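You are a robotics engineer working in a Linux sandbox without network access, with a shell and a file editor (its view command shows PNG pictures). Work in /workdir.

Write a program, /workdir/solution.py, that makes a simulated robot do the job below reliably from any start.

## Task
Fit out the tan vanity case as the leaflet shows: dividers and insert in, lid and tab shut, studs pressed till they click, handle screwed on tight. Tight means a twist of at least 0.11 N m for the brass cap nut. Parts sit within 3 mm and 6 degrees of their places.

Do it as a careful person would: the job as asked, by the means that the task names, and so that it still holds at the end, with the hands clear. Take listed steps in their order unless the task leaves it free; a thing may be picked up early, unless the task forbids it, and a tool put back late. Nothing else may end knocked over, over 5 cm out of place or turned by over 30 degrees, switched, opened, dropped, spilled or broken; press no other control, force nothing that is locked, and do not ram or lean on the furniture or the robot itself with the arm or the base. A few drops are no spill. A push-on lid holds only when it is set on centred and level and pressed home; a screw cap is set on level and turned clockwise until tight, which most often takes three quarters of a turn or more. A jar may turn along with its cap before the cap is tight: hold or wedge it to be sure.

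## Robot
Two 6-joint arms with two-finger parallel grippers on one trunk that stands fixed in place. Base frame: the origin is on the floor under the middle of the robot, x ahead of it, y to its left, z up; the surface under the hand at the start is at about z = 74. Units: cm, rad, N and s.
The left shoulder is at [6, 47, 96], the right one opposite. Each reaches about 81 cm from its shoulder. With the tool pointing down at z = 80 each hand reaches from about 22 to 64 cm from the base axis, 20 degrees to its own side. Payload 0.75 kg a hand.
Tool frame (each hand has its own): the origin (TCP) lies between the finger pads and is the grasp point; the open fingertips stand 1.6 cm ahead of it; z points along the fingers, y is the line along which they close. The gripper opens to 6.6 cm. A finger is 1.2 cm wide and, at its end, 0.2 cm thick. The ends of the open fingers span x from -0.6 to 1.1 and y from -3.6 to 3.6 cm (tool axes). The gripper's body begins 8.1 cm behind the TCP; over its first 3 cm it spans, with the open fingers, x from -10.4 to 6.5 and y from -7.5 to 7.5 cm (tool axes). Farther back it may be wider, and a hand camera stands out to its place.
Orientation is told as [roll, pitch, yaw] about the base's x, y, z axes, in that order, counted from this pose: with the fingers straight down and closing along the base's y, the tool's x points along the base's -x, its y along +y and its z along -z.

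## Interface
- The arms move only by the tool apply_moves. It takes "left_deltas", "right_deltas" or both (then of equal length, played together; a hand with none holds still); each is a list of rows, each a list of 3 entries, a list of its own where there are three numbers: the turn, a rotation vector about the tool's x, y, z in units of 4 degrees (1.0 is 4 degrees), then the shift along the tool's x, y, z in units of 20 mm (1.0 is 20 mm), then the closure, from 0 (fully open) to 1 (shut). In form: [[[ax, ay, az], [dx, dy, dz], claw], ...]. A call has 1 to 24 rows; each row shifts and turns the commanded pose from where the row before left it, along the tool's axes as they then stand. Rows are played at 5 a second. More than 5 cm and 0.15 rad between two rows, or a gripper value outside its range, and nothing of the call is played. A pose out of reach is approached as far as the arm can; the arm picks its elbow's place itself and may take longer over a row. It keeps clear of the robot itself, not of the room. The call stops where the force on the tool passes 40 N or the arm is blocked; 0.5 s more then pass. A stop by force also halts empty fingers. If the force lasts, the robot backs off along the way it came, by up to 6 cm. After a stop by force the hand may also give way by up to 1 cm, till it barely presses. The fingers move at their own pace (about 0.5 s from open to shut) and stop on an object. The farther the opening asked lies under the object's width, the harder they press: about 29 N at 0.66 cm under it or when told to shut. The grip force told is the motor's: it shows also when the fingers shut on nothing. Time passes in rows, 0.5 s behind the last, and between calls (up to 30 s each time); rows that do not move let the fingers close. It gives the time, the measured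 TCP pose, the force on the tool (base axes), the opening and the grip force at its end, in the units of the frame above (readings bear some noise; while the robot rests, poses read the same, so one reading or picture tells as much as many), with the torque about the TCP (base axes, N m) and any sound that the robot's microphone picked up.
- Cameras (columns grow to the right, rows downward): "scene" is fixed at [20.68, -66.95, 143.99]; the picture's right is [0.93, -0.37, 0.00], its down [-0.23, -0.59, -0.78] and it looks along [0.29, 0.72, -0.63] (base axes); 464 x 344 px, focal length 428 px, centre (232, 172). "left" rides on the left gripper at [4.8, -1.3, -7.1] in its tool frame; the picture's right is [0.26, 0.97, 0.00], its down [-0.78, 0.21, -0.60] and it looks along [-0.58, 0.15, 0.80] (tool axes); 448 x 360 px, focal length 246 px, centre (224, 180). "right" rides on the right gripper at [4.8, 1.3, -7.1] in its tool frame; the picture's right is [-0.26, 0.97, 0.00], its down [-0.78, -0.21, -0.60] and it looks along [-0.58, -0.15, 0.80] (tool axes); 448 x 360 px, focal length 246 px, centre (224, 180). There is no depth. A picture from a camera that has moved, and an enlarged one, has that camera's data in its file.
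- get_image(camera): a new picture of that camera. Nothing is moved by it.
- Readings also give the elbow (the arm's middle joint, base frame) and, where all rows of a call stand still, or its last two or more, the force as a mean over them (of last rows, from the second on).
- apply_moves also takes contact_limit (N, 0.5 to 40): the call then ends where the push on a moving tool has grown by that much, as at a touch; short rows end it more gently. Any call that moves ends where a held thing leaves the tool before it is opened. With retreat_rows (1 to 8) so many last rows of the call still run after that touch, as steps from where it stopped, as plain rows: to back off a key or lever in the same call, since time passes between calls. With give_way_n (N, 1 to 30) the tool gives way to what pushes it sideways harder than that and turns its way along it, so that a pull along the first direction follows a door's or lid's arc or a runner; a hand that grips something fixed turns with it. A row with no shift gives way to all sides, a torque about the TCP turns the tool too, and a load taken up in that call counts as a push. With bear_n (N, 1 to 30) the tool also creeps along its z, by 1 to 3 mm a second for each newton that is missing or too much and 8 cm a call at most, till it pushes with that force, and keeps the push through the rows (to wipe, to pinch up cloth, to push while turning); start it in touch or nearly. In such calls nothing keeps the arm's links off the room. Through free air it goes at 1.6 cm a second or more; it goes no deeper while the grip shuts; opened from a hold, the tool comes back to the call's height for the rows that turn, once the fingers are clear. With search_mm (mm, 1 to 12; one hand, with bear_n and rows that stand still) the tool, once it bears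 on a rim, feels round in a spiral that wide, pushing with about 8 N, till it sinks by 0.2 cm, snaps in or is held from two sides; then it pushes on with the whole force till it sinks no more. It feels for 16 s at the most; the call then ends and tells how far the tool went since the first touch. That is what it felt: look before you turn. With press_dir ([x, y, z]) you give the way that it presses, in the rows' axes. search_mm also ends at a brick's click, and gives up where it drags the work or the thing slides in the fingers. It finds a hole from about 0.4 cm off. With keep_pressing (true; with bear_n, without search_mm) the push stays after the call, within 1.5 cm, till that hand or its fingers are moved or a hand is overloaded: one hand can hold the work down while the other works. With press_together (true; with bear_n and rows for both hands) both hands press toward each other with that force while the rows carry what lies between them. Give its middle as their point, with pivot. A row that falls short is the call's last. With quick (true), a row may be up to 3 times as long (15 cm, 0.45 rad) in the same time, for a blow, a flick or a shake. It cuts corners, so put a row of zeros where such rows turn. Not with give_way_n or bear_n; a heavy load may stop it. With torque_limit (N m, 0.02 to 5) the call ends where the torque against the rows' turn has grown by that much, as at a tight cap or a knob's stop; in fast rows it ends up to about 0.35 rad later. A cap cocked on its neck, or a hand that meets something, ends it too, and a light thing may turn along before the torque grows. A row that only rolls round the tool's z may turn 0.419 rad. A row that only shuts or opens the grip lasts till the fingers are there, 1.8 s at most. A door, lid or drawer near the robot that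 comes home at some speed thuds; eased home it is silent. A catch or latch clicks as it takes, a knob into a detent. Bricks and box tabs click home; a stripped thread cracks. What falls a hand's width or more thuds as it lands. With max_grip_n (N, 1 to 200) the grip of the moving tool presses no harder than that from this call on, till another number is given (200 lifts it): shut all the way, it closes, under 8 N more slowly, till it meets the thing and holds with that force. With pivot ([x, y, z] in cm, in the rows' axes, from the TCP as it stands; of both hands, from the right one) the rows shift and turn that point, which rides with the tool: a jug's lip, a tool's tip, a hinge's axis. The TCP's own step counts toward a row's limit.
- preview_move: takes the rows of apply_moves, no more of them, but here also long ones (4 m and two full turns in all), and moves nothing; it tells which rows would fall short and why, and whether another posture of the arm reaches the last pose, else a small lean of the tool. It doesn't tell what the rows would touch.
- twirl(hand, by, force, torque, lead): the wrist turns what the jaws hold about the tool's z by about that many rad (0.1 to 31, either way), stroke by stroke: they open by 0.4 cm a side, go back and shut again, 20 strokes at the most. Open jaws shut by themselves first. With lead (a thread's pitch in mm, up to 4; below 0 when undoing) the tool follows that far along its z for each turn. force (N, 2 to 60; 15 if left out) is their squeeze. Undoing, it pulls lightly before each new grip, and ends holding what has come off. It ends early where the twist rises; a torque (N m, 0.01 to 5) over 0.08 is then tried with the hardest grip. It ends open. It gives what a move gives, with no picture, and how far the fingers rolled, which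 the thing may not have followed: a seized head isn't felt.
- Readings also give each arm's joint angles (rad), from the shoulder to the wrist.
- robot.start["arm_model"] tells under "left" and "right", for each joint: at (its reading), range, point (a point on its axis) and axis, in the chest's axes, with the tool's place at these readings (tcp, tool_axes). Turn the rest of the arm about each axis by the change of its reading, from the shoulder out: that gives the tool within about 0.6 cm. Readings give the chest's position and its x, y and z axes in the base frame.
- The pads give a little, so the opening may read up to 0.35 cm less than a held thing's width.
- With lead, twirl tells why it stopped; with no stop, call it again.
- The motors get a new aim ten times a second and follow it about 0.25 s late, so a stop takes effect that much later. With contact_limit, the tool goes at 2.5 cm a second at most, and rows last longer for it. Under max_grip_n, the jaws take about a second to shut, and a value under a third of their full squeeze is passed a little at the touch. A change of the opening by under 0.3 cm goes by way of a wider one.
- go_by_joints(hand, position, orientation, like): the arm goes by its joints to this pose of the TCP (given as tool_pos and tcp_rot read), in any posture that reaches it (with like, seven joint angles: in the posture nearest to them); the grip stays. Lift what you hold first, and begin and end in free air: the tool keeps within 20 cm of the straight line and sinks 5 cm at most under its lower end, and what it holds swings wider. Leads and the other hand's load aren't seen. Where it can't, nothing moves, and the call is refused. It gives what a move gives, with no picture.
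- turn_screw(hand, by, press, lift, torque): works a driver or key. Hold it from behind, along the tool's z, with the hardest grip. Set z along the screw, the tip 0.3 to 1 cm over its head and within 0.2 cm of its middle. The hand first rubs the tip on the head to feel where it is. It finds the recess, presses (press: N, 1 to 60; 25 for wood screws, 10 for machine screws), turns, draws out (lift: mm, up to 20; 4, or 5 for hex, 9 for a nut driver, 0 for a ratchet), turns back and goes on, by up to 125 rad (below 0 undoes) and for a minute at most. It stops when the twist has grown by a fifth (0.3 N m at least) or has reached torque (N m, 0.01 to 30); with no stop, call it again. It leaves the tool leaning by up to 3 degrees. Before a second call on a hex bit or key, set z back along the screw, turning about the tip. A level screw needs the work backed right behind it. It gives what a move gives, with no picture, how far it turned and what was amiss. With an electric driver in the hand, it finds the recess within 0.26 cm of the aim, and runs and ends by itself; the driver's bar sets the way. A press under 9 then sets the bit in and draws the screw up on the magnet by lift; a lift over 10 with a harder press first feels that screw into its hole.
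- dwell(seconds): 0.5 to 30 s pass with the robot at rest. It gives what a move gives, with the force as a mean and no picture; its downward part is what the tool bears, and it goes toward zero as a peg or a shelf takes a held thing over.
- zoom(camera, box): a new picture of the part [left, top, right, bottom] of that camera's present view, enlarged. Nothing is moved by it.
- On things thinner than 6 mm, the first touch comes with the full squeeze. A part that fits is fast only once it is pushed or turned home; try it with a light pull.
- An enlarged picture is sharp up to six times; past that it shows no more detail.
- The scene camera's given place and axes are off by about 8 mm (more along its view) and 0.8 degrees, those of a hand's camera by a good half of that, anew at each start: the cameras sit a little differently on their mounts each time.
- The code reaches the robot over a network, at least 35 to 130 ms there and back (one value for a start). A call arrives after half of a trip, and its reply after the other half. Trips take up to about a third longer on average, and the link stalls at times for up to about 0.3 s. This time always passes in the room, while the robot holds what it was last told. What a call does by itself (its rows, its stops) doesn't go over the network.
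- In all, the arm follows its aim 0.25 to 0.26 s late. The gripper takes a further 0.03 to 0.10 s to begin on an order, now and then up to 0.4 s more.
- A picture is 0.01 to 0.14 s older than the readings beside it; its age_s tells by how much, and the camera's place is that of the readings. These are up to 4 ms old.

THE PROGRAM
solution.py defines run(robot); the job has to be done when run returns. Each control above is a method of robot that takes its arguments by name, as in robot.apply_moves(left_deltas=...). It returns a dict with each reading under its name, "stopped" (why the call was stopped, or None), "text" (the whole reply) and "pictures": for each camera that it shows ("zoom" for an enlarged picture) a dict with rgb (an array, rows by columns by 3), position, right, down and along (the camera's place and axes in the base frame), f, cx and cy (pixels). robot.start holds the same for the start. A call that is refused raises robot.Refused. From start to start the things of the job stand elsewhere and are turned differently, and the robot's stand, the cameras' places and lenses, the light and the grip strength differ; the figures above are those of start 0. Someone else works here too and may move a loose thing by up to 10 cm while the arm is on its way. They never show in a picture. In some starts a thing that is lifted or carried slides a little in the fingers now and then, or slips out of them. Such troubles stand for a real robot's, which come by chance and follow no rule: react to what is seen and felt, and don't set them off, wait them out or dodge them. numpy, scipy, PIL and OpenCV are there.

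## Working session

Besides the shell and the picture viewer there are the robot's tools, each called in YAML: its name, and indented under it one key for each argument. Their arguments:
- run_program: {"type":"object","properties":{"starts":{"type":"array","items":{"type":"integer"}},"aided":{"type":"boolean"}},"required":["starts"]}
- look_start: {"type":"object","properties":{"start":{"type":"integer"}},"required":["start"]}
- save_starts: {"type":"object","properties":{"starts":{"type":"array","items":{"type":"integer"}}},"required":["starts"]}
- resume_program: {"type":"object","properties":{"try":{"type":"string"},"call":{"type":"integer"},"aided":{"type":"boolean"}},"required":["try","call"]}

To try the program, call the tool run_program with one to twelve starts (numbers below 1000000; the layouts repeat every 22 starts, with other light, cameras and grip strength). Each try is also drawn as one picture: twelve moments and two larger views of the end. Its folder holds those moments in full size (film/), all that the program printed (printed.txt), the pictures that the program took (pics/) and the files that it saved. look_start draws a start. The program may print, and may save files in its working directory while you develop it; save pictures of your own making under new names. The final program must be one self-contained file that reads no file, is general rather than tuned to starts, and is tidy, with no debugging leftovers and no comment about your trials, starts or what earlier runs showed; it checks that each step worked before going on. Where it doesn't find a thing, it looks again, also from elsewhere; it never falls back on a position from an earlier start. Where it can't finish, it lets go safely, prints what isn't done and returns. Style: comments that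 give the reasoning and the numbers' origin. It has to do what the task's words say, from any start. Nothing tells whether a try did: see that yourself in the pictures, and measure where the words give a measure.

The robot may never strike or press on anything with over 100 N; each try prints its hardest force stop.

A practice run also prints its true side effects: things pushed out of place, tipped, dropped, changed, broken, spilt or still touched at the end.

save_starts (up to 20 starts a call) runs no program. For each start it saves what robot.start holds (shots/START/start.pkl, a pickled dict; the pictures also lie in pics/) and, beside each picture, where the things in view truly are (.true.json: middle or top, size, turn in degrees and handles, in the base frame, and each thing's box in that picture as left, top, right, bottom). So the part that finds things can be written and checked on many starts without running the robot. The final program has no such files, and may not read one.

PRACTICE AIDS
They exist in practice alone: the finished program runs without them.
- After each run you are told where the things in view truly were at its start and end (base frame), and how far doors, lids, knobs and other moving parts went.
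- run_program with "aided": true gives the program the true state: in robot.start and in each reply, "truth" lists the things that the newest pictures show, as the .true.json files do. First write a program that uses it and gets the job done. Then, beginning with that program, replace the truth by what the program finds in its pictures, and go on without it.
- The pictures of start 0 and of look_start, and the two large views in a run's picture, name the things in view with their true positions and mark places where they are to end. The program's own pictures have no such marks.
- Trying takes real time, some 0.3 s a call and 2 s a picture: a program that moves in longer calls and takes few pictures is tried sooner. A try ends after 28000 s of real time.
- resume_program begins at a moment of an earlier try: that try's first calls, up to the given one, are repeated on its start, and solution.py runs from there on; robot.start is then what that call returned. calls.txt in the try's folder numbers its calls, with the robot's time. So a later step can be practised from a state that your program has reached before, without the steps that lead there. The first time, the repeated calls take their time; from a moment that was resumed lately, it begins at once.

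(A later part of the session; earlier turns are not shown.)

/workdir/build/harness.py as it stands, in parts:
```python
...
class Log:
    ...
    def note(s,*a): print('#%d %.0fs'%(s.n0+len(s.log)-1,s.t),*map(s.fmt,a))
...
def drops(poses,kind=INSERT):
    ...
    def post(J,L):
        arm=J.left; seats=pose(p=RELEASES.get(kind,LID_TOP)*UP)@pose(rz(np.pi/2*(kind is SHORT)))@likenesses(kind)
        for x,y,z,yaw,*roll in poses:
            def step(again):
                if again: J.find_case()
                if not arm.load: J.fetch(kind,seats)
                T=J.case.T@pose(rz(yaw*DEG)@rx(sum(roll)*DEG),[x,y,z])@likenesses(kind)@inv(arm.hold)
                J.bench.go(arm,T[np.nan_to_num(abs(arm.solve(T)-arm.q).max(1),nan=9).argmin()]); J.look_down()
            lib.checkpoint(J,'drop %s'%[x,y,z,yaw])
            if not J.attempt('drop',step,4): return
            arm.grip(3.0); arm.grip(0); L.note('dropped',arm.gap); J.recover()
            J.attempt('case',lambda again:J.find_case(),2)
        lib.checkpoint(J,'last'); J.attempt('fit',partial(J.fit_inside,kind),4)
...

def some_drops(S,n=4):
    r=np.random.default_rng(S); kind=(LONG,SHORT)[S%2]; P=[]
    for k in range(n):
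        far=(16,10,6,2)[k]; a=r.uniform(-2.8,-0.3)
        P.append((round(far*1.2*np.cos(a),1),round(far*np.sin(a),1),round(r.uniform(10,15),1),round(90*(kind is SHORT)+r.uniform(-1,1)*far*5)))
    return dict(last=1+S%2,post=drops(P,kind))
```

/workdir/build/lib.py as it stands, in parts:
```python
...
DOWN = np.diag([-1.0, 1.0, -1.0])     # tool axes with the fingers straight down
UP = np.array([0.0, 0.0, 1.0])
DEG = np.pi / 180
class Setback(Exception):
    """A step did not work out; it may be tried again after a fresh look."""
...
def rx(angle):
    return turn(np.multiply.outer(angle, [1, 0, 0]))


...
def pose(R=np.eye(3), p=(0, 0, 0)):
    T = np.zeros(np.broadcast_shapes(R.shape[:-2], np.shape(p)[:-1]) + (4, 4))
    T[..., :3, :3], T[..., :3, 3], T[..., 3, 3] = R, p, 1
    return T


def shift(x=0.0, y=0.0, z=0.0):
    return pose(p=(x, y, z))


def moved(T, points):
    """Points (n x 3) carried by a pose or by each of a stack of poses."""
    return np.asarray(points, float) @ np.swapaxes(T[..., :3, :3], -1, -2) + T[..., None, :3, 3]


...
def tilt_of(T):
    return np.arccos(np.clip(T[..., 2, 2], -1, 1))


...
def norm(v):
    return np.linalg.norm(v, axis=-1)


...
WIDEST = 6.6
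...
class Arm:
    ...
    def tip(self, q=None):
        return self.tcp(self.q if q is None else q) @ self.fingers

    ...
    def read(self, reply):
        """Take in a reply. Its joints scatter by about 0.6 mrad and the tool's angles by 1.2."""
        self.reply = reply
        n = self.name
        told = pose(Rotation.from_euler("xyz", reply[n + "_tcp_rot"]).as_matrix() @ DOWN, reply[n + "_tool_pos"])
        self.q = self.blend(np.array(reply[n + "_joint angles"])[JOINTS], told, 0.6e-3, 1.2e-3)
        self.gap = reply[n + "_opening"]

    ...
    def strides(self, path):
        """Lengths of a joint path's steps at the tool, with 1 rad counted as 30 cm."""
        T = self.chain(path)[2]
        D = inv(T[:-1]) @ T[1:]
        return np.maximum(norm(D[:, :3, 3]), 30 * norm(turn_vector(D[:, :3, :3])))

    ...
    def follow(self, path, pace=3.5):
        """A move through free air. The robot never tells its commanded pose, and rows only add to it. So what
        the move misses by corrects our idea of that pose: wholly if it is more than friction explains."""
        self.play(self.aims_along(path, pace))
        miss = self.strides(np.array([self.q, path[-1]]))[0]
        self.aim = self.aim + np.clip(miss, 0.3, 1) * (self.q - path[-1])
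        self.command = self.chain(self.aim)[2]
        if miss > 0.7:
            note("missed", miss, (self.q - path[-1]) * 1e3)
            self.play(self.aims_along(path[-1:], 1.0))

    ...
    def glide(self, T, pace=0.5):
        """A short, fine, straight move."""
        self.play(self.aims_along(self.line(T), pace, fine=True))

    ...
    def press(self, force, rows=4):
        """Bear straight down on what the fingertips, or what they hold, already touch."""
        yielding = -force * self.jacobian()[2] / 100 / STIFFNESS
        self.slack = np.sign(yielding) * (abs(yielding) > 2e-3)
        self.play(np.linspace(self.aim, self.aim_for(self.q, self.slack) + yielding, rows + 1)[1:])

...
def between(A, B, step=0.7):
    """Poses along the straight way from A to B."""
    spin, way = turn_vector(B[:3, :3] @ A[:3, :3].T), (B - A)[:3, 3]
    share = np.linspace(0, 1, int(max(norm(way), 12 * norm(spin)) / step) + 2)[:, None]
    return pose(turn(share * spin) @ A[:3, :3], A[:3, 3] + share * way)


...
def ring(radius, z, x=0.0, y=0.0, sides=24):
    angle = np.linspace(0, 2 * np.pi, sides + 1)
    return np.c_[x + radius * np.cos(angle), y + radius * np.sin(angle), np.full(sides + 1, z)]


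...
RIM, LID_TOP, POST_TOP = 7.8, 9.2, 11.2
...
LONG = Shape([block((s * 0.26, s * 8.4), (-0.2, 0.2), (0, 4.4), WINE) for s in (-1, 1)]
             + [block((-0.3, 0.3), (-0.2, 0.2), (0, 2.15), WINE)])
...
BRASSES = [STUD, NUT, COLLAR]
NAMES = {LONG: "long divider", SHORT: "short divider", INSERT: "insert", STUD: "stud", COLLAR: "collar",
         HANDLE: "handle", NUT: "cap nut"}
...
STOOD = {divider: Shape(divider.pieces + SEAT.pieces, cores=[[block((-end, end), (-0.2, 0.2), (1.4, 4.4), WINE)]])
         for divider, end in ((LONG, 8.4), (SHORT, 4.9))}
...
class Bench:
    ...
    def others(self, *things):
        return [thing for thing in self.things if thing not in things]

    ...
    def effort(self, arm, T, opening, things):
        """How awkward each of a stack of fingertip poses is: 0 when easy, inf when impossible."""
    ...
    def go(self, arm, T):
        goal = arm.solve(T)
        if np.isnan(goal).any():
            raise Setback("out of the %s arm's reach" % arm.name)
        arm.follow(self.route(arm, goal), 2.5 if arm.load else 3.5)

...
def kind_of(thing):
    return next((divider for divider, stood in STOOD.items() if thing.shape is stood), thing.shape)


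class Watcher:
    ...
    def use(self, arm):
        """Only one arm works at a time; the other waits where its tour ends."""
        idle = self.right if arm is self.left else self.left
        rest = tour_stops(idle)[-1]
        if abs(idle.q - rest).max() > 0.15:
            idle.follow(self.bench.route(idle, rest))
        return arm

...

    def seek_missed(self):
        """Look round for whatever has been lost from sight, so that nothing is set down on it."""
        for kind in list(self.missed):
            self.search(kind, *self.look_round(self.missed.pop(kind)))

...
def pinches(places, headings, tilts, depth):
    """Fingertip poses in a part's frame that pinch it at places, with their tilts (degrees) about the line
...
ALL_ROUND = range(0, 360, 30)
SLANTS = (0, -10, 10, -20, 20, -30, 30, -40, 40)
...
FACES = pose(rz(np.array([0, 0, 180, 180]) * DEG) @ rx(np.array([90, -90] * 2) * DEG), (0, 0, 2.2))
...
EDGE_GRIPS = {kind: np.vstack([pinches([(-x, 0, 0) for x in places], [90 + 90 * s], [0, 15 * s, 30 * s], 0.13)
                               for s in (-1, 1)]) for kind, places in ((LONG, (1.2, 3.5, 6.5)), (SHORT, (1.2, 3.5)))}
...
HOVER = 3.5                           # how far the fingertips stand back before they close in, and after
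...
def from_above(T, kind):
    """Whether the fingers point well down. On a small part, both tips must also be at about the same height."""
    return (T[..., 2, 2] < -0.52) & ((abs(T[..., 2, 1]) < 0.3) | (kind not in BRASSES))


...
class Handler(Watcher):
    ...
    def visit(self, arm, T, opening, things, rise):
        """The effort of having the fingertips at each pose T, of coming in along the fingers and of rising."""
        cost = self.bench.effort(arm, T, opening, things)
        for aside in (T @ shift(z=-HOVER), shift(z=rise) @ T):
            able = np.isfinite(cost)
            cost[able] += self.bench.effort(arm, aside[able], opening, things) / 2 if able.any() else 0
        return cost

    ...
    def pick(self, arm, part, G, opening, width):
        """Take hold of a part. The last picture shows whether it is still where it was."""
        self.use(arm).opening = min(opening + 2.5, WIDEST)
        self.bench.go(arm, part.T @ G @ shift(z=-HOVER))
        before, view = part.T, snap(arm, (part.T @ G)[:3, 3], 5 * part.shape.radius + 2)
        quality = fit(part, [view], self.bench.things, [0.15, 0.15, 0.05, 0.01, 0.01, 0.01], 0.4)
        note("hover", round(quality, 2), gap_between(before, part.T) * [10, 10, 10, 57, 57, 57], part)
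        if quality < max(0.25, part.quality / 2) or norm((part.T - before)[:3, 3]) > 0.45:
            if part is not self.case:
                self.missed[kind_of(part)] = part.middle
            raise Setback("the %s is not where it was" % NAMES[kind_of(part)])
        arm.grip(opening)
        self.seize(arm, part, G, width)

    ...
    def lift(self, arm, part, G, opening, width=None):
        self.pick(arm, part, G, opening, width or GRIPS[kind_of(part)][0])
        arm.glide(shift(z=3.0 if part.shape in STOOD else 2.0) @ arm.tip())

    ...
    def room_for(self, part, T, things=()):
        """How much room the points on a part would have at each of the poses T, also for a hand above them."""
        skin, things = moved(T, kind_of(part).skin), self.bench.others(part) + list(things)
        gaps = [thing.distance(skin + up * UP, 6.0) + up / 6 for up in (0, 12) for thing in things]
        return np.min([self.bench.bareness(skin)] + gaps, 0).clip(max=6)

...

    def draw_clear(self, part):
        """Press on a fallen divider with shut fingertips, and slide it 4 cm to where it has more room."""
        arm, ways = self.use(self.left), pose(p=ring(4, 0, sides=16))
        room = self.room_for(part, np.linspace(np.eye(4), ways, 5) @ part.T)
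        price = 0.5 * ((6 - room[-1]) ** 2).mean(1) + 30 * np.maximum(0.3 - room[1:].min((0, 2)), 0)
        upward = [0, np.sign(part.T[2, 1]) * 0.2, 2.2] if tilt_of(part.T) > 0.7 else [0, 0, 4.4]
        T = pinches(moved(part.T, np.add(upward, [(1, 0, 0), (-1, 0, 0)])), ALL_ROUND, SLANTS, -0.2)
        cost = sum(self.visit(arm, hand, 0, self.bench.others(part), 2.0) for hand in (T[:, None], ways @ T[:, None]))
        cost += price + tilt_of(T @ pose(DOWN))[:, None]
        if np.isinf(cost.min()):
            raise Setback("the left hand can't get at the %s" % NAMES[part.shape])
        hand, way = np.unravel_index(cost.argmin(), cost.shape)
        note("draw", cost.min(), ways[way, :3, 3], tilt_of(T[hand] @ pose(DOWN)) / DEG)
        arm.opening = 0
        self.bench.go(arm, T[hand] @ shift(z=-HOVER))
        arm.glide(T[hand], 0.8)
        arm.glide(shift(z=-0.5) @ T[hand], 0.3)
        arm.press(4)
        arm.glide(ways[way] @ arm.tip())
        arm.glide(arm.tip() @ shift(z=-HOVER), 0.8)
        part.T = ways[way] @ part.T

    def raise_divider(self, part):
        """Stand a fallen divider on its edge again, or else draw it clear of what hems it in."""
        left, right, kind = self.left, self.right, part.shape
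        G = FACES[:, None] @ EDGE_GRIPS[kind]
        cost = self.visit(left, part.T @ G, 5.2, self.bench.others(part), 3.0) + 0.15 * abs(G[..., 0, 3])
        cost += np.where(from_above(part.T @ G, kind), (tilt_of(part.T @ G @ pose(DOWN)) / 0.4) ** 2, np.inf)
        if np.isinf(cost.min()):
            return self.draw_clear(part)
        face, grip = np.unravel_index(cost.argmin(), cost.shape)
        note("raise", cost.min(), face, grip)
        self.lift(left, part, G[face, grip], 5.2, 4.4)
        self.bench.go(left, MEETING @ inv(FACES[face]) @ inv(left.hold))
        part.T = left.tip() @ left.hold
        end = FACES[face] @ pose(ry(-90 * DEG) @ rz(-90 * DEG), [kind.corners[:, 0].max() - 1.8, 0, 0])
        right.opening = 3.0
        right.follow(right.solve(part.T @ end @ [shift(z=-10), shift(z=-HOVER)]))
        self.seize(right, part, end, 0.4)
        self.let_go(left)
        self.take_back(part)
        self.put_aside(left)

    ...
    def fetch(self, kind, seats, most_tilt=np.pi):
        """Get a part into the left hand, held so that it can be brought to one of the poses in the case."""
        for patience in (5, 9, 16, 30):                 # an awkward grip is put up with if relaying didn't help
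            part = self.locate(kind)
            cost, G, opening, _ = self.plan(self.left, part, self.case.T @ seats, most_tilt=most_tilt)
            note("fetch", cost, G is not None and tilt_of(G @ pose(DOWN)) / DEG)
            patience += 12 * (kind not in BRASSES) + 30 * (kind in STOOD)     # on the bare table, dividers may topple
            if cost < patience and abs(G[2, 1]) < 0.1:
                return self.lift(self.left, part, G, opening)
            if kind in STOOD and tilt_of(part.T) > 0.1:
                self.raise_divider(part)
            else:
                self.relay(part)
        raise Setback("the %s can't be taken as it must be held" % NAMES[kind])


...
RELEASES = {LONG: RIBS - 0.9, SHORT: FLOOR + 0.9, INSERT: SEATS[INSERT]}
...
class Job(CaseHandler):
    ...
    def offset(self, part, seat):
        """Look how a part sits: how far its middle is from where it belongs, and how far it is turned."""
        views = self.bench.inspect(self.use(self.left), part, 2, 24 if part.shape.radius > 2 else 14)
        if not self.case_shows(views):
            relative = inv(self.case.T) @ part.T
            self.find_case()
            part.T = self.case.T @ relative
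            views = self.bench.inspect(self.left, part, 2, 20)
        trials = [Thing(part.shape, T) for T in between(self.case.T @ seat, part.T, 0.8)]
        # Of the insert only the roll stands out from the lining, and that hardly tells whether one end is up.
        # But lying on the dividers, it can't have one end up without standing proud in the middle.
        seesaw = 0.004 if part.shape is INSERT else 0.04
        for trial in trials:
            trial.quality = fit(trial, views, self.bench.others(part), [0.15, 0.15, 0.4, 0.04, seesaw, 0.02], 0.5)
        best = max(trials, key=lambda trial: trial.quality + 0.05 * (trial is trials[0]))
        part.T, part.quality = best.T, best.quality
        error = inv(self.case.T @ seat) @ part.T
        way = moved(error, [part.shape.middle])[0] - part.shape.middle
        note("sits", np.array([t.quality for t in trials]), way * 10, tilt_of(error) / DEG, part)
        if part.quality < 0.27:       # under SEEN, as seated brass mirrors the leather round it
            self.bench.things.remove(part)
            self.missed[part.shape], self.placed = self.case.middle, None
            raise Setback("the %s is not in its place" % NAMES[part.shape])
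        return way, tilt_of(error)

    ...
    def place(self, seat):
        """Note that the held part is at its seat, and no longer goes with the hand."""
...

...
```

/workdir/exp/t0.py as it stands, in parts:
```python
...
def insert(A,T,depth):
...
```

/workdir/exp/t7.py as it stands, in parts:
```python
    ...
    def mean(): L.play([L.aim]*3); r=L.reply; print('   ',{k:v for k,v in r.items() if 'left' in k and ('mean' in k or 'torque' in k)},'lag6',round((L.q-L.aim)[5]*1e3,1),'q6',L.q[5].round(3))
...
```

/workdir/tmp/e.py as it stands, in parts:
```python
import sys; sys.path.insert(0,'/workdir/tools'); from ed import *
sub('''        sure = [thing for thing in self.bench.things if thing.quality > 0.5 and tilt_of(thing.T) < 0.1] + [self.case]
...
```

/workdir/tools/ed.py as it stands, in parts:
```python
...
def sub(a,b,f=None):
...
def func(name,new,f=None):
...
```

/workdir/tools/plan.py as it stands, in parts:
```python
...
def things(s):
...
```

```bash
cd /workdir; grep -h " missed " runs/04[4-9]*/out.txt | awk '{print $4}' | sort -n | tail -8 | tr '\n' ' '; python - <<'E'
import sys; sys.path.insert(0,'/workdir/tools')
from ed import *
sub('''        self.use(arm).opening = min(opening + 2.5, WIDEST)
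        self.bench.go(arm, part.T @ G @ shift(z=-HOVER))
''','''        waiting = part.T @ G @ shift(z=-HOVER)
        gaps = np.minimum(opening + np.array([2.5, 1.2, 0]), WIDEST)  # wide fingers hide less, if there is room for them
        costs = [self.bench.effort(arm, waiting[None], gap + 0.6, self.bench.others(part))[0] - gap for gap in gaps]
        self.use(arm).opening = gaps[np.argmin(costs) if np.isfinite(costs[-1]) else -1]
        self.bench.go(arm, waiting)
''')
sub('''        miss = self.strides(np.array([self.q, path[-1]]))[0]
''','''        miss = self.strides(np.array([self.q, path[-1]]))[0]
        if miss > 0.7 and norm(self.reply[self.name + "_force"]) > 20:      # more than the joints' friction shows
            self.press(0, 2)
            raise Setback("the %s hand met something" % self.name)
''')
func('draw_clear','''    def edge_costs(self, part, T):
        """For a fallen divider at each of the poses T, the cost of each edge grip on each of its faces."""
        G = FACES[:, None] @ EDGE_GRIPS[part.shape]
        hands = T[:, None, None] @ G
        able, cost = from_above(hands, part.shape), np.full(hands.shape[:3], np.inf)
        cost[able] = self.visit(self.left, hands[able], 5.2, self.bench.others(part), 3.0)
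        return cost + (tilt_of(hands @ pose(DOWN)) / 0.4) ** 2 + 0.15 * abs(G[..., 0, 3])

    def draw_clear(self, part):
        """Press on a fallen divider with shut fingertips, and slide it to where it can be taken. One that leans
        steeply is pulled over by its upper edge, and falls flat."""
        arm, steep = self.use(self.left), abs(part.T[2, 1]) < 0.64
        ways = pose(p=np.vstack([ring(length, 0, sides=16)[1:] for length in (2, 4, 7, 10, 14)]))
        room = self.room_for(part, np.linspace(np.eye(4), ways, 9) @ part.T)
        blocked = (room.min(2) < min(room[0].min(), 0.25) - 0.1).mean(0)
        price = np.minimum(self.edge_costs(part, ways @ part.T).min((1, 2)), 15) + 0.2 * ((6 - room[-1]) ** 2).mean(1)
        price += norm(ways[:, :3, 3]) * (0.3 + 10 * blocked)
        ways, price = ways[np.argsort(price)[:16]], np.sort(price)[:16]
        spot = [0, 0, 4.4] if steep else [0, np.sign(part.T[2, 1]) * 0.2, 2.2]
        T = pinches(moved(part.T, np.add(spot, [(1, 0, 0), (-1, 0, 0)])), ALL_ROUND, SLANTS, -0.2)[:, None]
        cost = sum(self.visit(arm, hands, 0, self.bench.others(part), 2.0) for hands in (T, ways @ T))
        cost += price + tilt_of(T @ pose(DOWN))
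        if np.isinf(cost.min()):
            raise Setback("the left hand can't get at the %s" % NAMES[part.shape])
        hand, way = np.unravel_index(cost.argmin(), cost.shape)
        T, way, arm.opening = T[hand, 0], ways[way], 0
        note("draw", cost.min(), way[:3, 3], tilt_of(T @ pose(DOWN)) / DEG)
        self.bench.go(arm, T @ shift(z=-HOVER))
        self.lose(part, part.middle + way[:3, 3])
        arm.glide(T, 0.8)
        arm.glide(shift(z=-0.5) @ T, 0.3)
        for stop in between(arm.tip(), way @ arm.tip(), 3.6)[1:]:
            arm.press(4, 2)
            arm.glide(shift(z=-0.3) @ stop)             # the joints' jerks would else lift the fingertips off
        arm.press(0, 2)
        arm.glide(arm.tip() @ shift(z=-HOVER), 0.8)
''')
sub('''        G = FACES[:, None] @ EDGE_GRIPS[kind]
        cost = self.visit(left, part.T @ G, 5.2, self.bench.others(part), 3.0) + 0.15 * abs(G[..., 0, 3])
        cost += np.where(from_above(part.T @ G, kind), (tilt_of(part.T @ G @ pose(DOWN)) / 0.4) ** 2, np.inf)
        if np.isinf(cost.min()):
            return self.draw_clear(part)
''','''        cost = self.edge_costs(part, part.T[None])[0]
        if np.isinf(cost.min()):
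            return self.draw_clear(part)
''')
sub("self.lift(left, part, G[face, grip], 5.2, 4.4)","self.lift(left, part, FACES[face] @ EDGE_GRIPS[kind][grip], 5.2, 4.4)")
sub('''    def seek_missed(self):
''','''    def lose(self, part, place):
        """Note that a part is no longer where it was believed to be, but somewhere near a place."""
        self.bench.things, self.missed[kind_of(part)] = self.bench.others(part), place

    def seek_missed(self):
''')
sub('''            self.bench.things.remove(part)
            self.missed[part.shape], self.placed = self.case.middle, None
''','''            self.lose(part, self.case.middle)
            self.placed = None
''')
sub('''                self.bench.things.remove(part)
                self.missed[part.shape], arm.load = arm.tip()[:3, 3], None
''','''                self.lose(part, arm.tip()[:3, 3])
                arm.load = None
''')
sub('''            patience += 12 * (kind not in BRASSES) + 30 * (kind in STOOD)     # on the bare table, dividers may topple
''','''            patience += 12 * (kind not in BRASSES) + 10 * (kind in STOOD)     # there is little room in the case
''')
s=open('/workdir/build/harness.py').read()
s=s.replace("seats=pose(p=RELEASES.get(kind,LID_TOP)*UP)","seats=pose(rx(4*DEG*(kind is LONG)),RELEASES.get(kind,LID_TOP)*UP)")
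s=s.replace("far=(16,10,6,2)[k]","far=(11,7,2)[k]").replace("def some_drops(S,n=4)","def some_drops(S,n=3)")
open('/workdir/build/harness.py','w').write(s)
E
for f in runs/04[47]*/out.txt; do sed -n '/===== 2 /,/===== 4 /p' $f | grep " fetch " | awk '{printf "%s ",$4}'; done; tools/dev "tries=5,go_on=False,**harness.some_drops(S)"
```

```text
0.90 0.96 0.96 0.98 1.05 1.25 1.33 1.99 1.51 2.28 1.51 1.52 1.51 2.11 1.51 2.42 1.51 1.68 1.51 1.91 1.55 1.51 2.27 1.51 1.52 1.51 1.66 1.51 1.53 1.51 2.27 1.51 2.18 1.51 2.33 1.51 1.67 1.51 1.55 1.51 2.26 1.51 1.51 1.51 2.27 1.51 1.51 1.51 1.54 inf inf inf inf 1.51 1.58 /workdir/frozen/133106
```

run_program:
  starts: [8,9,10,11,12,14,16]
  aided: true

```text
start 8: the program ran to its end; ended at 663 s after 362 calls; force stops 0; side effects: none; picture: runs/050_start8/film.png
truly, at the start (base frame, cm): tan vanity case middle [41.7, 7.8, 77.9], turned -81.0 degrees; long divider middle [42.9, 33.7, 76.8], turned -27.0 degrees; short divider middle [41.0, 29.8, 76.8], turned -27.0 degrees; cream jewellery insert middle [27.5, 2.4, 75.3], turned -94.0 degrees; leather handle middle [33.3, 21.4, 75.5], turned 0.0 degrees; brass handle collar middle [29.8, -21.9, 74.3], turned -21.0 degrees; brass handle collar middle [23.0, -15.8, 74.3], turned 174.0 degrees; brass cap nut middle [57.6, -1.7, 75.0], turned 11.0 degrees; brass cap nut middle [42.7, -17.5, 76.0], turned -10.0 degrees; brass corner stud middle [52.2, -23.9, 74.8], turned -9.0 degrees; brass corner stud middle [55.7, -6.3, 74.8], turned 158.0 degrees; brass corner stud middle [55.9, -17.0, 74.8], turned -154.0 degrees; closing tab middle [50.8, 9.3, 94.7], turned to 85.0 degrees (shut 0.0, open 100.0); vanity case lid middle [49.1, 9.0, 87.1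], turned to 102.0 degrees (shut 0.0, open 102.0); fittings board middle [38.5, -13.6, 74.5], turned -90.0 degrees; roller cheek middle [43.5, -33.5, 76.3], turned -90.0 degrees
truly, at the end (base frame, cm): tan vanity case middle [35.6, 19.9, 77.9], turned 156.0 degrees; long divider middle [35.7, 19.8, 76.7], turned -24.0 degrees; short divider middle [41.0, 29.9, 76.8], turned -25.0 degrees; cream jewellery insert middle [27.5, 2.4, 75.3], turned -94.0 degrees; leather handle middle [56.8, 27.9, 75.5], turned 89.0 degrees; brass handle collar middle [29.8, -21.9, 74.3], turned -21.0 degrees; brass handle collar middle [23.0, -15.8, 74.3], turned 174.0 degrees; brass cap nut middle [57.6, -1.7, 75.0], turned 11.0 degrees; brass cap nut middle [42.7, -17.5, 76.0], turned -10.0 degrees; brass corner stud middle [51.6, 17.4, 74.8], turned -118.0 degrees; brass corner stud middle [52.2, -23.9, 74.8], turned -9.0 degrees; brass corner stud middle [55.7, -6.3, 74.8], turned 158.0 degrees; brass corner stud middle [55.9, -17.0, 74.8], turned -154.0 degrees; vanity case lid middle [32.6, 13.1, 87.1], turned to 102.0 degrees (shut 0.0, open 102.0); closing tab middle [31.8, 11.5, 94.7], turned to 85.2 degrees (shut 0.0, open 100.0); divider stand middle [42.0, 31.9, 75.0], turned -115.0 degrees
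truly, parts that move: closing tab turns from 0 (shut) to 100 (open) degrees: 85 at the start, 85 to 85.2 on the way, 85.2 at the end; vanity case lid turns from 0 (shut) to 102 (open) degrees: 102 at the start, 102 to 102 on the way, 102 at the end

start 9: the program ran to its end; ended at 1039 s after 583 calls; force stops 1, the hardest at 40 N; side effects: none; picture: runs/050_start9/film.png
truly, at the start (base frame, cm): tan vanity case middle [51.2, 23.0, 77.9], turned 13.0 degrees; long divider middle [50.3, 48.4, 76.8], turned -17.0 degrees; short divider middle [49.1, 44.2, 76.8], turned -17.0 degrees; cream jewellery insert middle [32.1, 20.1, 75.3], turned -87.0 degrees; leather handle middle [43.9, 36.6, 75.5], turned -165.0 degrees; brass handle collar middle [29.0, -4.2, 74.3], turned 164.0 degrees; brass handle collar middle [68.1, 16.0, 74.3], turned 144.0 degrees; brass cap nut middle [30.9, 5.1, 75.0], turned -108.0 degrees; brass cap nut middle [59.7, -2.6, 75.0], turned -148.0 degrees; brass corner stud middle [33.1, -14.6, 74.8], turned -102.0 degrees; brass corner stud middle [40.3, 12.3, 74.8], turned 49.0 degrees; closing tab middle [49.1, 32.0, 94.7], turned to 85.0 degrees (shut 0.0, open 100.0); vanity case lid middle [49.5, 30.3, 87.1], turned to 102.0 degrees (shut 0.0, open 102.0); fittings board middle [45.5, 0.5, 74.5], turned -90.0 degrees; roller cheek middle [48.5, -18.5, 76.3], turned -90.0 degrees; white paint trough middle [33.7, -24.5, 75.5], turned -90.0 degrees
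truly, at the end (base frame, cm): tan vanity case middle [56.9, 24.5, 77.9], turned 171.0 degrees; long divider middle [56.9, 24.4, 76.7], turned -9.0 degrees; short divider middle [53.5, 26.2, 78.2], turned 30.0 degrees; cream jewellery insert middle [29.9, 22.5, 75.3], turned -90.0 degrees; leather handle middle [43.9, 36.6, 75.5], turned -165.0 degrees; brass handle collar middle [29.0, -4.2, 74.3], turned 164.0 degrees; brass cap nut middle [30.9, 5.1, 75.0], turned -108.0 degrees; brass cap nut middle [59.7, -2.6, 75.0], turned -148.0 degrees; brass corner stud middle [33.1, -14.6, 74.8], turned -102.0 degrees; vanity case lid middle [55.7, 17.1, 87.1], turned to 102.0 degrees (shut 0.0, open 102.0); closing tab middle [55.4, 15.4, 94.7], turned to 85.2 degrees (shut 0.0, open 100.0); divider stand middle [49.7, 46.3, 75.0], turned -106.0 degrees; leaflet middle [77.3, 43.7, 87.3], turned -81.0 degrees; trough lid middle [32.5, -35.8, 75.2], turned -90.0 degrees; fittings board middle [45.5, 0.5, 74.5], turned -90.0 degrees; red thumb nut middle [31.0, -51.5, 74.7], turned -90.0 degrees
truly, parts that move: closing tab turns from 0 (shut) to 100 (open) degrees: 85 at the start, 85 to 85.2 on the way, 85.2 at the end; vanity case lid turns from 0 (shut) to 102 (open) degrees: 102 at the start, 102 to 102 on the way, 102 at the end

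start 10: the program ran to its end; ended at 991 s after 562 calls; force stops 1, the hardest at 40 N; side effects: none; picture: runs/050_start10/film.png
truly, at the start (base frame, cm): tan vanity case middle [54.3, 18.0, 77.9], turned 8.0 degrees; long divider middle [54.5, 40.9, 76.8], turned 23.0 degrees; short divider middle [56.2, 36.9, 76.8], turned 23.0 degrees; cream jewellery insert middle [28.5, 16.5, 75.3], turned -80.0 degrees; leather handle middle [35.9, 40.4, 75.5], turned -37.0 degrees; brass handle collar middle [45.4, 4.4, 74.3], turned 155.0 degrees; brass handle collar middle [39.6, 13.5, 74.3], turned -179.0 degrees; brass corner stud middle [40.6, 21.9, 74.8], turned -164.0 degrees; brass corner stud middle [42.9, -19.0, 74.8], turned 8.0 degrees; brass corner stud middle [55.6, 2.2, 74.8], turned -175.0 degrees; closing tab middle [53.0, 27.1, 94.7], turned to 85.0 degrees (shut 0.0, open 100.0); fittings board middle [40.5, -4.5, 74.5], turned -90.0 degrees; vanity case lid middle [53.3, 25.4, 87.1], turned to 102.0 degrees (shut 0.0, open 102.0); roller cheek middle [43.5, -23.5, 76.3], turned -90.0 degrees; white paint trough middle [28.7, -29.5, 75.5], turned -90.0 degrees; roller cheek middle [43.5, -30.5, 76.3], turned -90.0 degrees
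truly, at the end (base frame, cm): tan vanity case middle [35.5, 37.5, 77.9], turned 86.0 degrees; long divider middle [35.6, 37.5, 76.7], turned 86.0 degrees; short divider middle [56.2, 36.8, 76.8], turned 23.0 degrees; cream jewellery insert middle [28.5, 16.5, 75.3], turned -80.0 degrees; leather handle middle [56.9, 48.4, 75.5], turned -34.0 degrees; brass handle collar middle [45.4, 4.4, 74.3], turned 155.0 degrees; brass handle collar middle [39.6, 13.5, 74.3], turned -179.0 degrees; brass corner stud middle [42.9, -19.0, 74.8], turned 8.0 degrees; closing tab middle [26.4, 38.2, 94.7], turned to 85.2 degrees (shut 0.0, open 100.0); vanity case lid middle [28.1, 38.0, 87.1], turned to 102.0 degrees (shut 0.0, open 102.0); trough lid middle [27.5, -40.8, 75.2], turned -90.0 degrees; white paint trough middle [28.7, -29.5, 75.5], turned -90.0 degrees; brown oil bottle middle [30.8, 53.3, 77.3], turned -90.0 degrees; roller base middle [41.2, -43.0, 78.0], turned -90.0 degrees; roller cheek middle [43.5, -30.5, 76.3], turned -90.0 degrees; black bearing keeper middle [34.5, -56.8, 75.8], turned -90.0 degrees
truly, parts that move: closing tab turns from 0 (shut) to 100 (open) degrees: 85 at the start, 85 to 85.2 on the way, 85.2 at the end; vanity case lid turns from 0 (shut) to 102 (open) degrees: 102 at the start, 102 to 102 on the way, 102 at the end

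start 11: the program ran to its end; ended at 518 s after 295 calls; force stops 0; side effects: none; picture: runs/050_start11/film.png
truly, at the start (base frame, cm): tan vanity case middle [43.6, 23.5, 77.9], turned -94.0 degrees; long divider middle [41.6, 55.2, 76.8], turned -31.0 degrees; short divider middle [39.3, 51.4, 76.8], turned -31.0 degrees; cream jewellery insert middle [29.4, 23.1, 75.3], turned -92.0 degrees; leather handle middle [38.6, 44.4, 75.5], turned -3.0 degrees; brass handle collar middle [52.6, 36.4, 74.3], turned 148.0 degrees; brass handle collar middle [54.8, 24.6, 74.3], turned -155.0 degrees; brass cap nut middle [39.9, 0.4, 76.0], turned 87.0 degrees; brass cap nut middle [23.7, 6.8, 75.0], turned -138.0 degrees; brass corner stud middle [43.4, -6.9, 74.8], turned -13.0 degrees; brass corner stud middle [44.6, 38.1, 74.8], turned 88.0 degrees; closing tab middle [52.8, 22.8, 94.7], turned to 85.0 degrees (shut 0.0, open 100.0); vanity case lid middle [51.0, 23.0, 87.1], turned to 102.0 degrees (shut 0.0, open 102.0); fittings board middle [41.7, 1.2, 74.5], turned -94.0 degrees; roller cheek middle [43.5, -13.5, 76.3], turned -90.0 degrees; divider stand middle [40.5, 53.3, 75.0], turned -121.0 degrees
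truly, at the end (base frame, cm): tan vanity case middle [43.5, 23.5, 77.9], turned -95.0 degrees; long divider middle [43.5, 23.5, 76.7], turned -95.0 degrees; short divider middle [43.5, 23.4, 76.7], turned 175.0 degrees; cream jewellery insert middle [29.4, 23.1, 75.3], turned -92.0 degrees; leather handle middle [38.6, 44.4, 75.5], turned -3.0 degrees; brass handle collar middle [52.6, 36.4, 74.3], turned 148.0 degrees; brass handle collar middle [54.8, 24.6, 74.3], turned -155.0 degrees; brass cap nut middle [39.9, 0.4, 76.0], turned 87.0 degrees; brass cap nut middle [23.7, 6.8, 75.0], turned -138.0 degrees; brass corner stud middle [44.6, 38.1, 74.8], turned 88.0 degrees; vanity case lid middle [51.0, 22.9, 87.1], turned to 102.0 degrees (shut 0.0, open 102.0); black bearing keeper middle [34.5, -46.8, 75.8], turned -90.0 degrees; red thumb nut middle [26.0, -46.5, 74.7], turned -90.0 degrees; trough lid middle [27.5, -30.8, 75.2], turned -90.0 degrees; blue wiper middle [42.5, -50.0, 76.7], turned 0.0 degrees; black bearing keeper middle [34.5, -53.2, 75.8], turned -90.0 degrees
truly, parts that move: closing tab turns from 0 (shut) to 100 (open) degrees: 85 at the start, 85 to 85.1 on the way, 85.1 at the end; vanity case lid turns from 0 (shut) to 102 (open) degrees: 102 at the start, 102 to 102 on the way, 102 at the end

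start 12: the program ran to its end; ended at 969 s after 546 calls; force stops 0; side effects: none; picture: runs/050_start12/film.png
truly, at the start (base frame, cm): tan vanity case middle [49.4, 14.7, 77.9], turned 94.0 degrees; long divider middle [50.1, 42.6, 76.8], turned 6.0 degrees; short divider middle [50.6, 38.2, 76.8], turned 6.0 degrees; cream jewellery insert middle [33.1, 11.5, 75.3], turned -84.0 degrees; leather handle middle [32.0, 32.7, 75.5], turned -65.0 degrees; brass handle collar middle [49.0, -7.7, 75.3], turned 51.0 degrees; brass handle collar middle [30.6, -9.4, 74.3], turned -116.0 degrees; brass cap nut middle [62.2, 9.1, 75.0], turned 176.0 degrees; brass cap nut middle [59.3, 1.4, 75.0], turned -101.0 degrees; brass corner stud middle [58.7, 4.7, 74.8], turned -8.0 degrees; brass corner stud middle [37.1, -12.4, 74.8], turned -80.0 degrees; brass corner stud middle [45.5, 27.1, 74.8], turned 44.0 degrees; brass corner stud middle [58.9, 12.0, 74.8], turned 168.0 degrees; closing tab middle [40.2, 14.1, 94.7], turned to 85.0 degrees (shut 0.0, open 100.0); vanity case lid middle [41.9, 14.2, 87.1], turned to 102.0 degrees (shut 0.0, open 102.0); divider stand middle [50.3, 40.4, 75.0], turned -84.0 degrees
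truly, at the end (base frame, cm): tan vanity case middle [55.4, 37.8, 77.9], turned 178.0 degrees; long divider middle [55.4, 37.8, 75.9], turned 21.0 degrees; short divider middle [51.9, 44.8, 76.8], turned -2.0 degrees; cream jewellery insert middle [33.1, 11.5, 75.3], turned -84.0 degrees; leather handle middle [32.0, 32.7, 75.5], turned -65.0 degrees; brass handle collar middle [49.0, -7.7, 75.3], turned 51.0 degrees; brass handle collar middle [30.6, -9.4, 74.3], turned -116.0 degrees; brass cap nut middle [62.2, 9.1, 75.0], turned 176.0 degrees; brass cap nut middle [59.3, 1.4, 75.0], turned -101.0 degrees; brass corner stud middle [37.1, -12.4, 74.8], turned -80.0 degrees; brass corner stud middle [35.8, 41.7, 74.8], turned 76.0 degrees; brass corner stud middle [58.9, 12.0, 74.8], turned 168.0 degrees; vanity case lid middle [55.1, 30.3, 87.1], turned to 102.0 degrees (shut 0.0, open 102.0); closing tab middle [55.0, 28.1, 94.5], turned to 100.0 degrees (shut 0.0, open 100.0); divider stand middle [51.9, 47.0, 75.0], turned -92.0 degrees; brown oil bottle middle [35.8, 53.3, 77.3], turned -90.0 degrees
truly, parts that move: closing tab turns from 0 (shut) to 100 (open) degrees: 85 at the start, 85 to 100 on the way, 100 at the end; vanity case lid turns from 0 (shut) to 102 (open) degrees: 102 at the start, 102 to 102 on the way, 102 at the end

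start 14: the program ran to its end; ended at 1143 s after 561 calls; force stops 0; side effects: none; picture: runs/050_start14/film.png
truly, at the start (base frame, cm): tan vanity case middle [46.1, 10.1, 77.9], turned 8.0 degrees; long divider middle [45.0, 33.2, 76.8], turned -6.0 degrees; short divider middle [44.5, 28.8, 76.8], turned -6.0 degrees; cream jewellery insert middle [26.8, 12.5, 75.3], turned 108.0 degrees; leather handle middle [26.8, 35.3, 75.5], turned 83.0 degrees; brass handle collar middle [44.0, 22.4, 74.3], turned 105.0 degrees; brass handle collar middle [47.9, -1.2, 74.3], turned 47.0 degrees; brass cap nut middle [33.9, -3.5, 75.0], turned 86.0 degrees; brass cap nut middle [59.3, 2.7, 75.0], turned -116.0 degrees; brass corner stud middle [54.0, -8.2, 74.8], turned 62.0 degrees; brass corner stud middle [39.3, -5.2, 74.8], turned -80.0 degrees; brass corner stud middle [29.2, -1.4, 74.8], turned -164.0 degrees; closing tab middle [44.8, 19.2, 94.7], turned to 85.0 degrees (shut 0.0, open 100.0); vanity case lid middle [45.1, 17.5, 87.1], turned to 102.0 degrees (shut 0.0, open 102.0); fittings board middle [38.6, -13.6, 74.5], turned -80.0 degrees; divider stand middle [44.8, 31.0, 75.0], turned -96.0 degrees
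truly, at the end (base frame, cm): tan vanity case middle [34.1, 10.1, 77.9], turned -177.0 degrees; long divider middle [34.2, 11.9, 76.9], turned -175.0 degrees; short divider middle [44.5, 28.8, 76.8], turned -6.0 degrees; cream jewellery insert middle [49.1, 41.8, 75.8], turned 0.0 degrees; leather handle middle [26.9, 35.4, 75.5], turned 83.0 degrees; brass handle collar middle [47.9, -1.2, 74.3], turned 47.0 degrees; brass cap nut middle [33.9, -3.5, 75.0], turned 86.0 degrees; brass cap nut middle [59.3, 2.7, 75.0], turned -116.0 degrees; vanity case lid middle [34.5, 2.7, 87.1], turned to 102.0 degrees (shut 0.0, open 102.0); closing tab middle [34.6, 0.9, 94.7], turned to 87.0 degrees (shut 0.0, open 100.0); divider stand middle [44.8, 31.0, 75.0], turned -96.0 degrees; fittings board middle [38.6, -13.6, 74.5], turned -80.0 degrees; white paint trough middle [28.7, -34.5, 75.5], turned -90.0 degrees; trough lid middle [27.5, -45.8, 75.2], turned -90.0 degrees; roller cheek middle [43.5, -35.5, 76.3], turned -90.0 degrees; roller base middle [41.2, -48.0, 78.0], turned -90.0 degrees
truly, parts that move: closing tab turns from 0 (shut) to 100 (open) degrees: 85 at the start, 85 to 87.2 on the way, 87 at the end; vanity case lid turns from 0 (shut) to 102 (open) degrees: 102 at the start, 102 to 102 on the way, 102 at the end

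start 16: the program ran to its end; ended at 1599 s after 885 calls; force stops 2, the hardest at 58 N; side effects: none; picture: runs/050_start16/film.png
truly, at the start (base frame, cm): tan vanity case middle [44.7, 2.3, 77.9], turned 56.0 degrees; long divider middle [46.8, 31.2, 76.8], turned -10.0 degrees; short divider middle [46.0, 26.9, 76.8], turned -10.0 degrees; cream jewellery insert middle [27.8, 12.0, 75.3], turned 94.0 degrees; leather handle middle [48.6, 18.5, 75.5], turned 16.0 degrees; brass handle collar middle [57.0, -12.1, 74.3], turned 108.0 degrees; brass handle collar middle [26.6, -23.9, 74.3], turned -1.0 degrees; brass cap nut middle [38.5, -11.4, 75.0], turned 170.0 degrees; brass cap nut middle [48.1, -20.7, 76.0], turned -58.0 degrees; brass corner stud middle [51.6, -32.6, 74.8], turned -20.0 degrees; brass corner stud middle [47.3, -11.7, 74.8], turned 4.0 degrees; closing tab middle [37.1, 7.5, 94.7], turned to 85.0 degrees (shut 0.0, open 100.0); vanity case lid middle [38.5, 6.5, 87.1], turned to 102.0 degrees (shut 0.0, open 102.0); roller cheek middle [43.5, -38.5, 76.3], turned -90.0 degrees; fittings board middle [42.8, -21.8, 74.5], turned -88.0 degrees; roller cheek middle [43.5, -45.5, 76.3], turned -90.0 degrees
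truly, at the end (base frame, cm): tan vanity case middle [32.5, 9.2, 79.2], turned -42.0 degrees; long divider middle [34.4, 10.8, 77.5], turned -38.0 degrees; short divider middle [44.8, 25.6, 76.8], turned 3.0 degrees; cream jewellery insert middle [20.4, 7.1, 75.3], turned 106.0 degrees; leather handle middle [26.0, 27.0, 75.5], turned -89.0 degrees; brass handle collar middle [57.0, -12.1, 74.3], turned 108.0 degrees; brass handle collar middle [26.6, -23.9, 74.3], turned -1.0 degrees; brass cap nut middle [38.5, -11.4, 75.0], turned 170.0 degrees; closing tab middle [41.7, 19.4, 92.7], turned to 100.0 degrees (shut 0.0, open 100.0); vanity case lid middle [38.9, 16.3, 86.2], turned to 102.0 degrees (shut 0.0, open 102.0); divider stand middle [44.0, 27.7, 75.0], turned -87.0 degrees; brown oil bottle middle [30.8, 38.3, 77.3], turned -90.0 degrees; fittings board middle [42.8, -21.8, 74.5], turned -88.0 degrees; grey suede eraser middle [24.8, 41.3, 75.5], turned -94.0 degrees; white cleaner bottle middle [30.8, 44.3, 77.7], turned -90.0 degrees
truly, parts that move: closing tab turns from 0 (shut) to 100 (open) degrees: 85 at the start, 85 to 100 on the way, 100 at the end; vanity case lid turns from 0 (shut) to 102 (open) degrees: 102 at the start, 100.5 to 102 on the way, 102 at the end
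```

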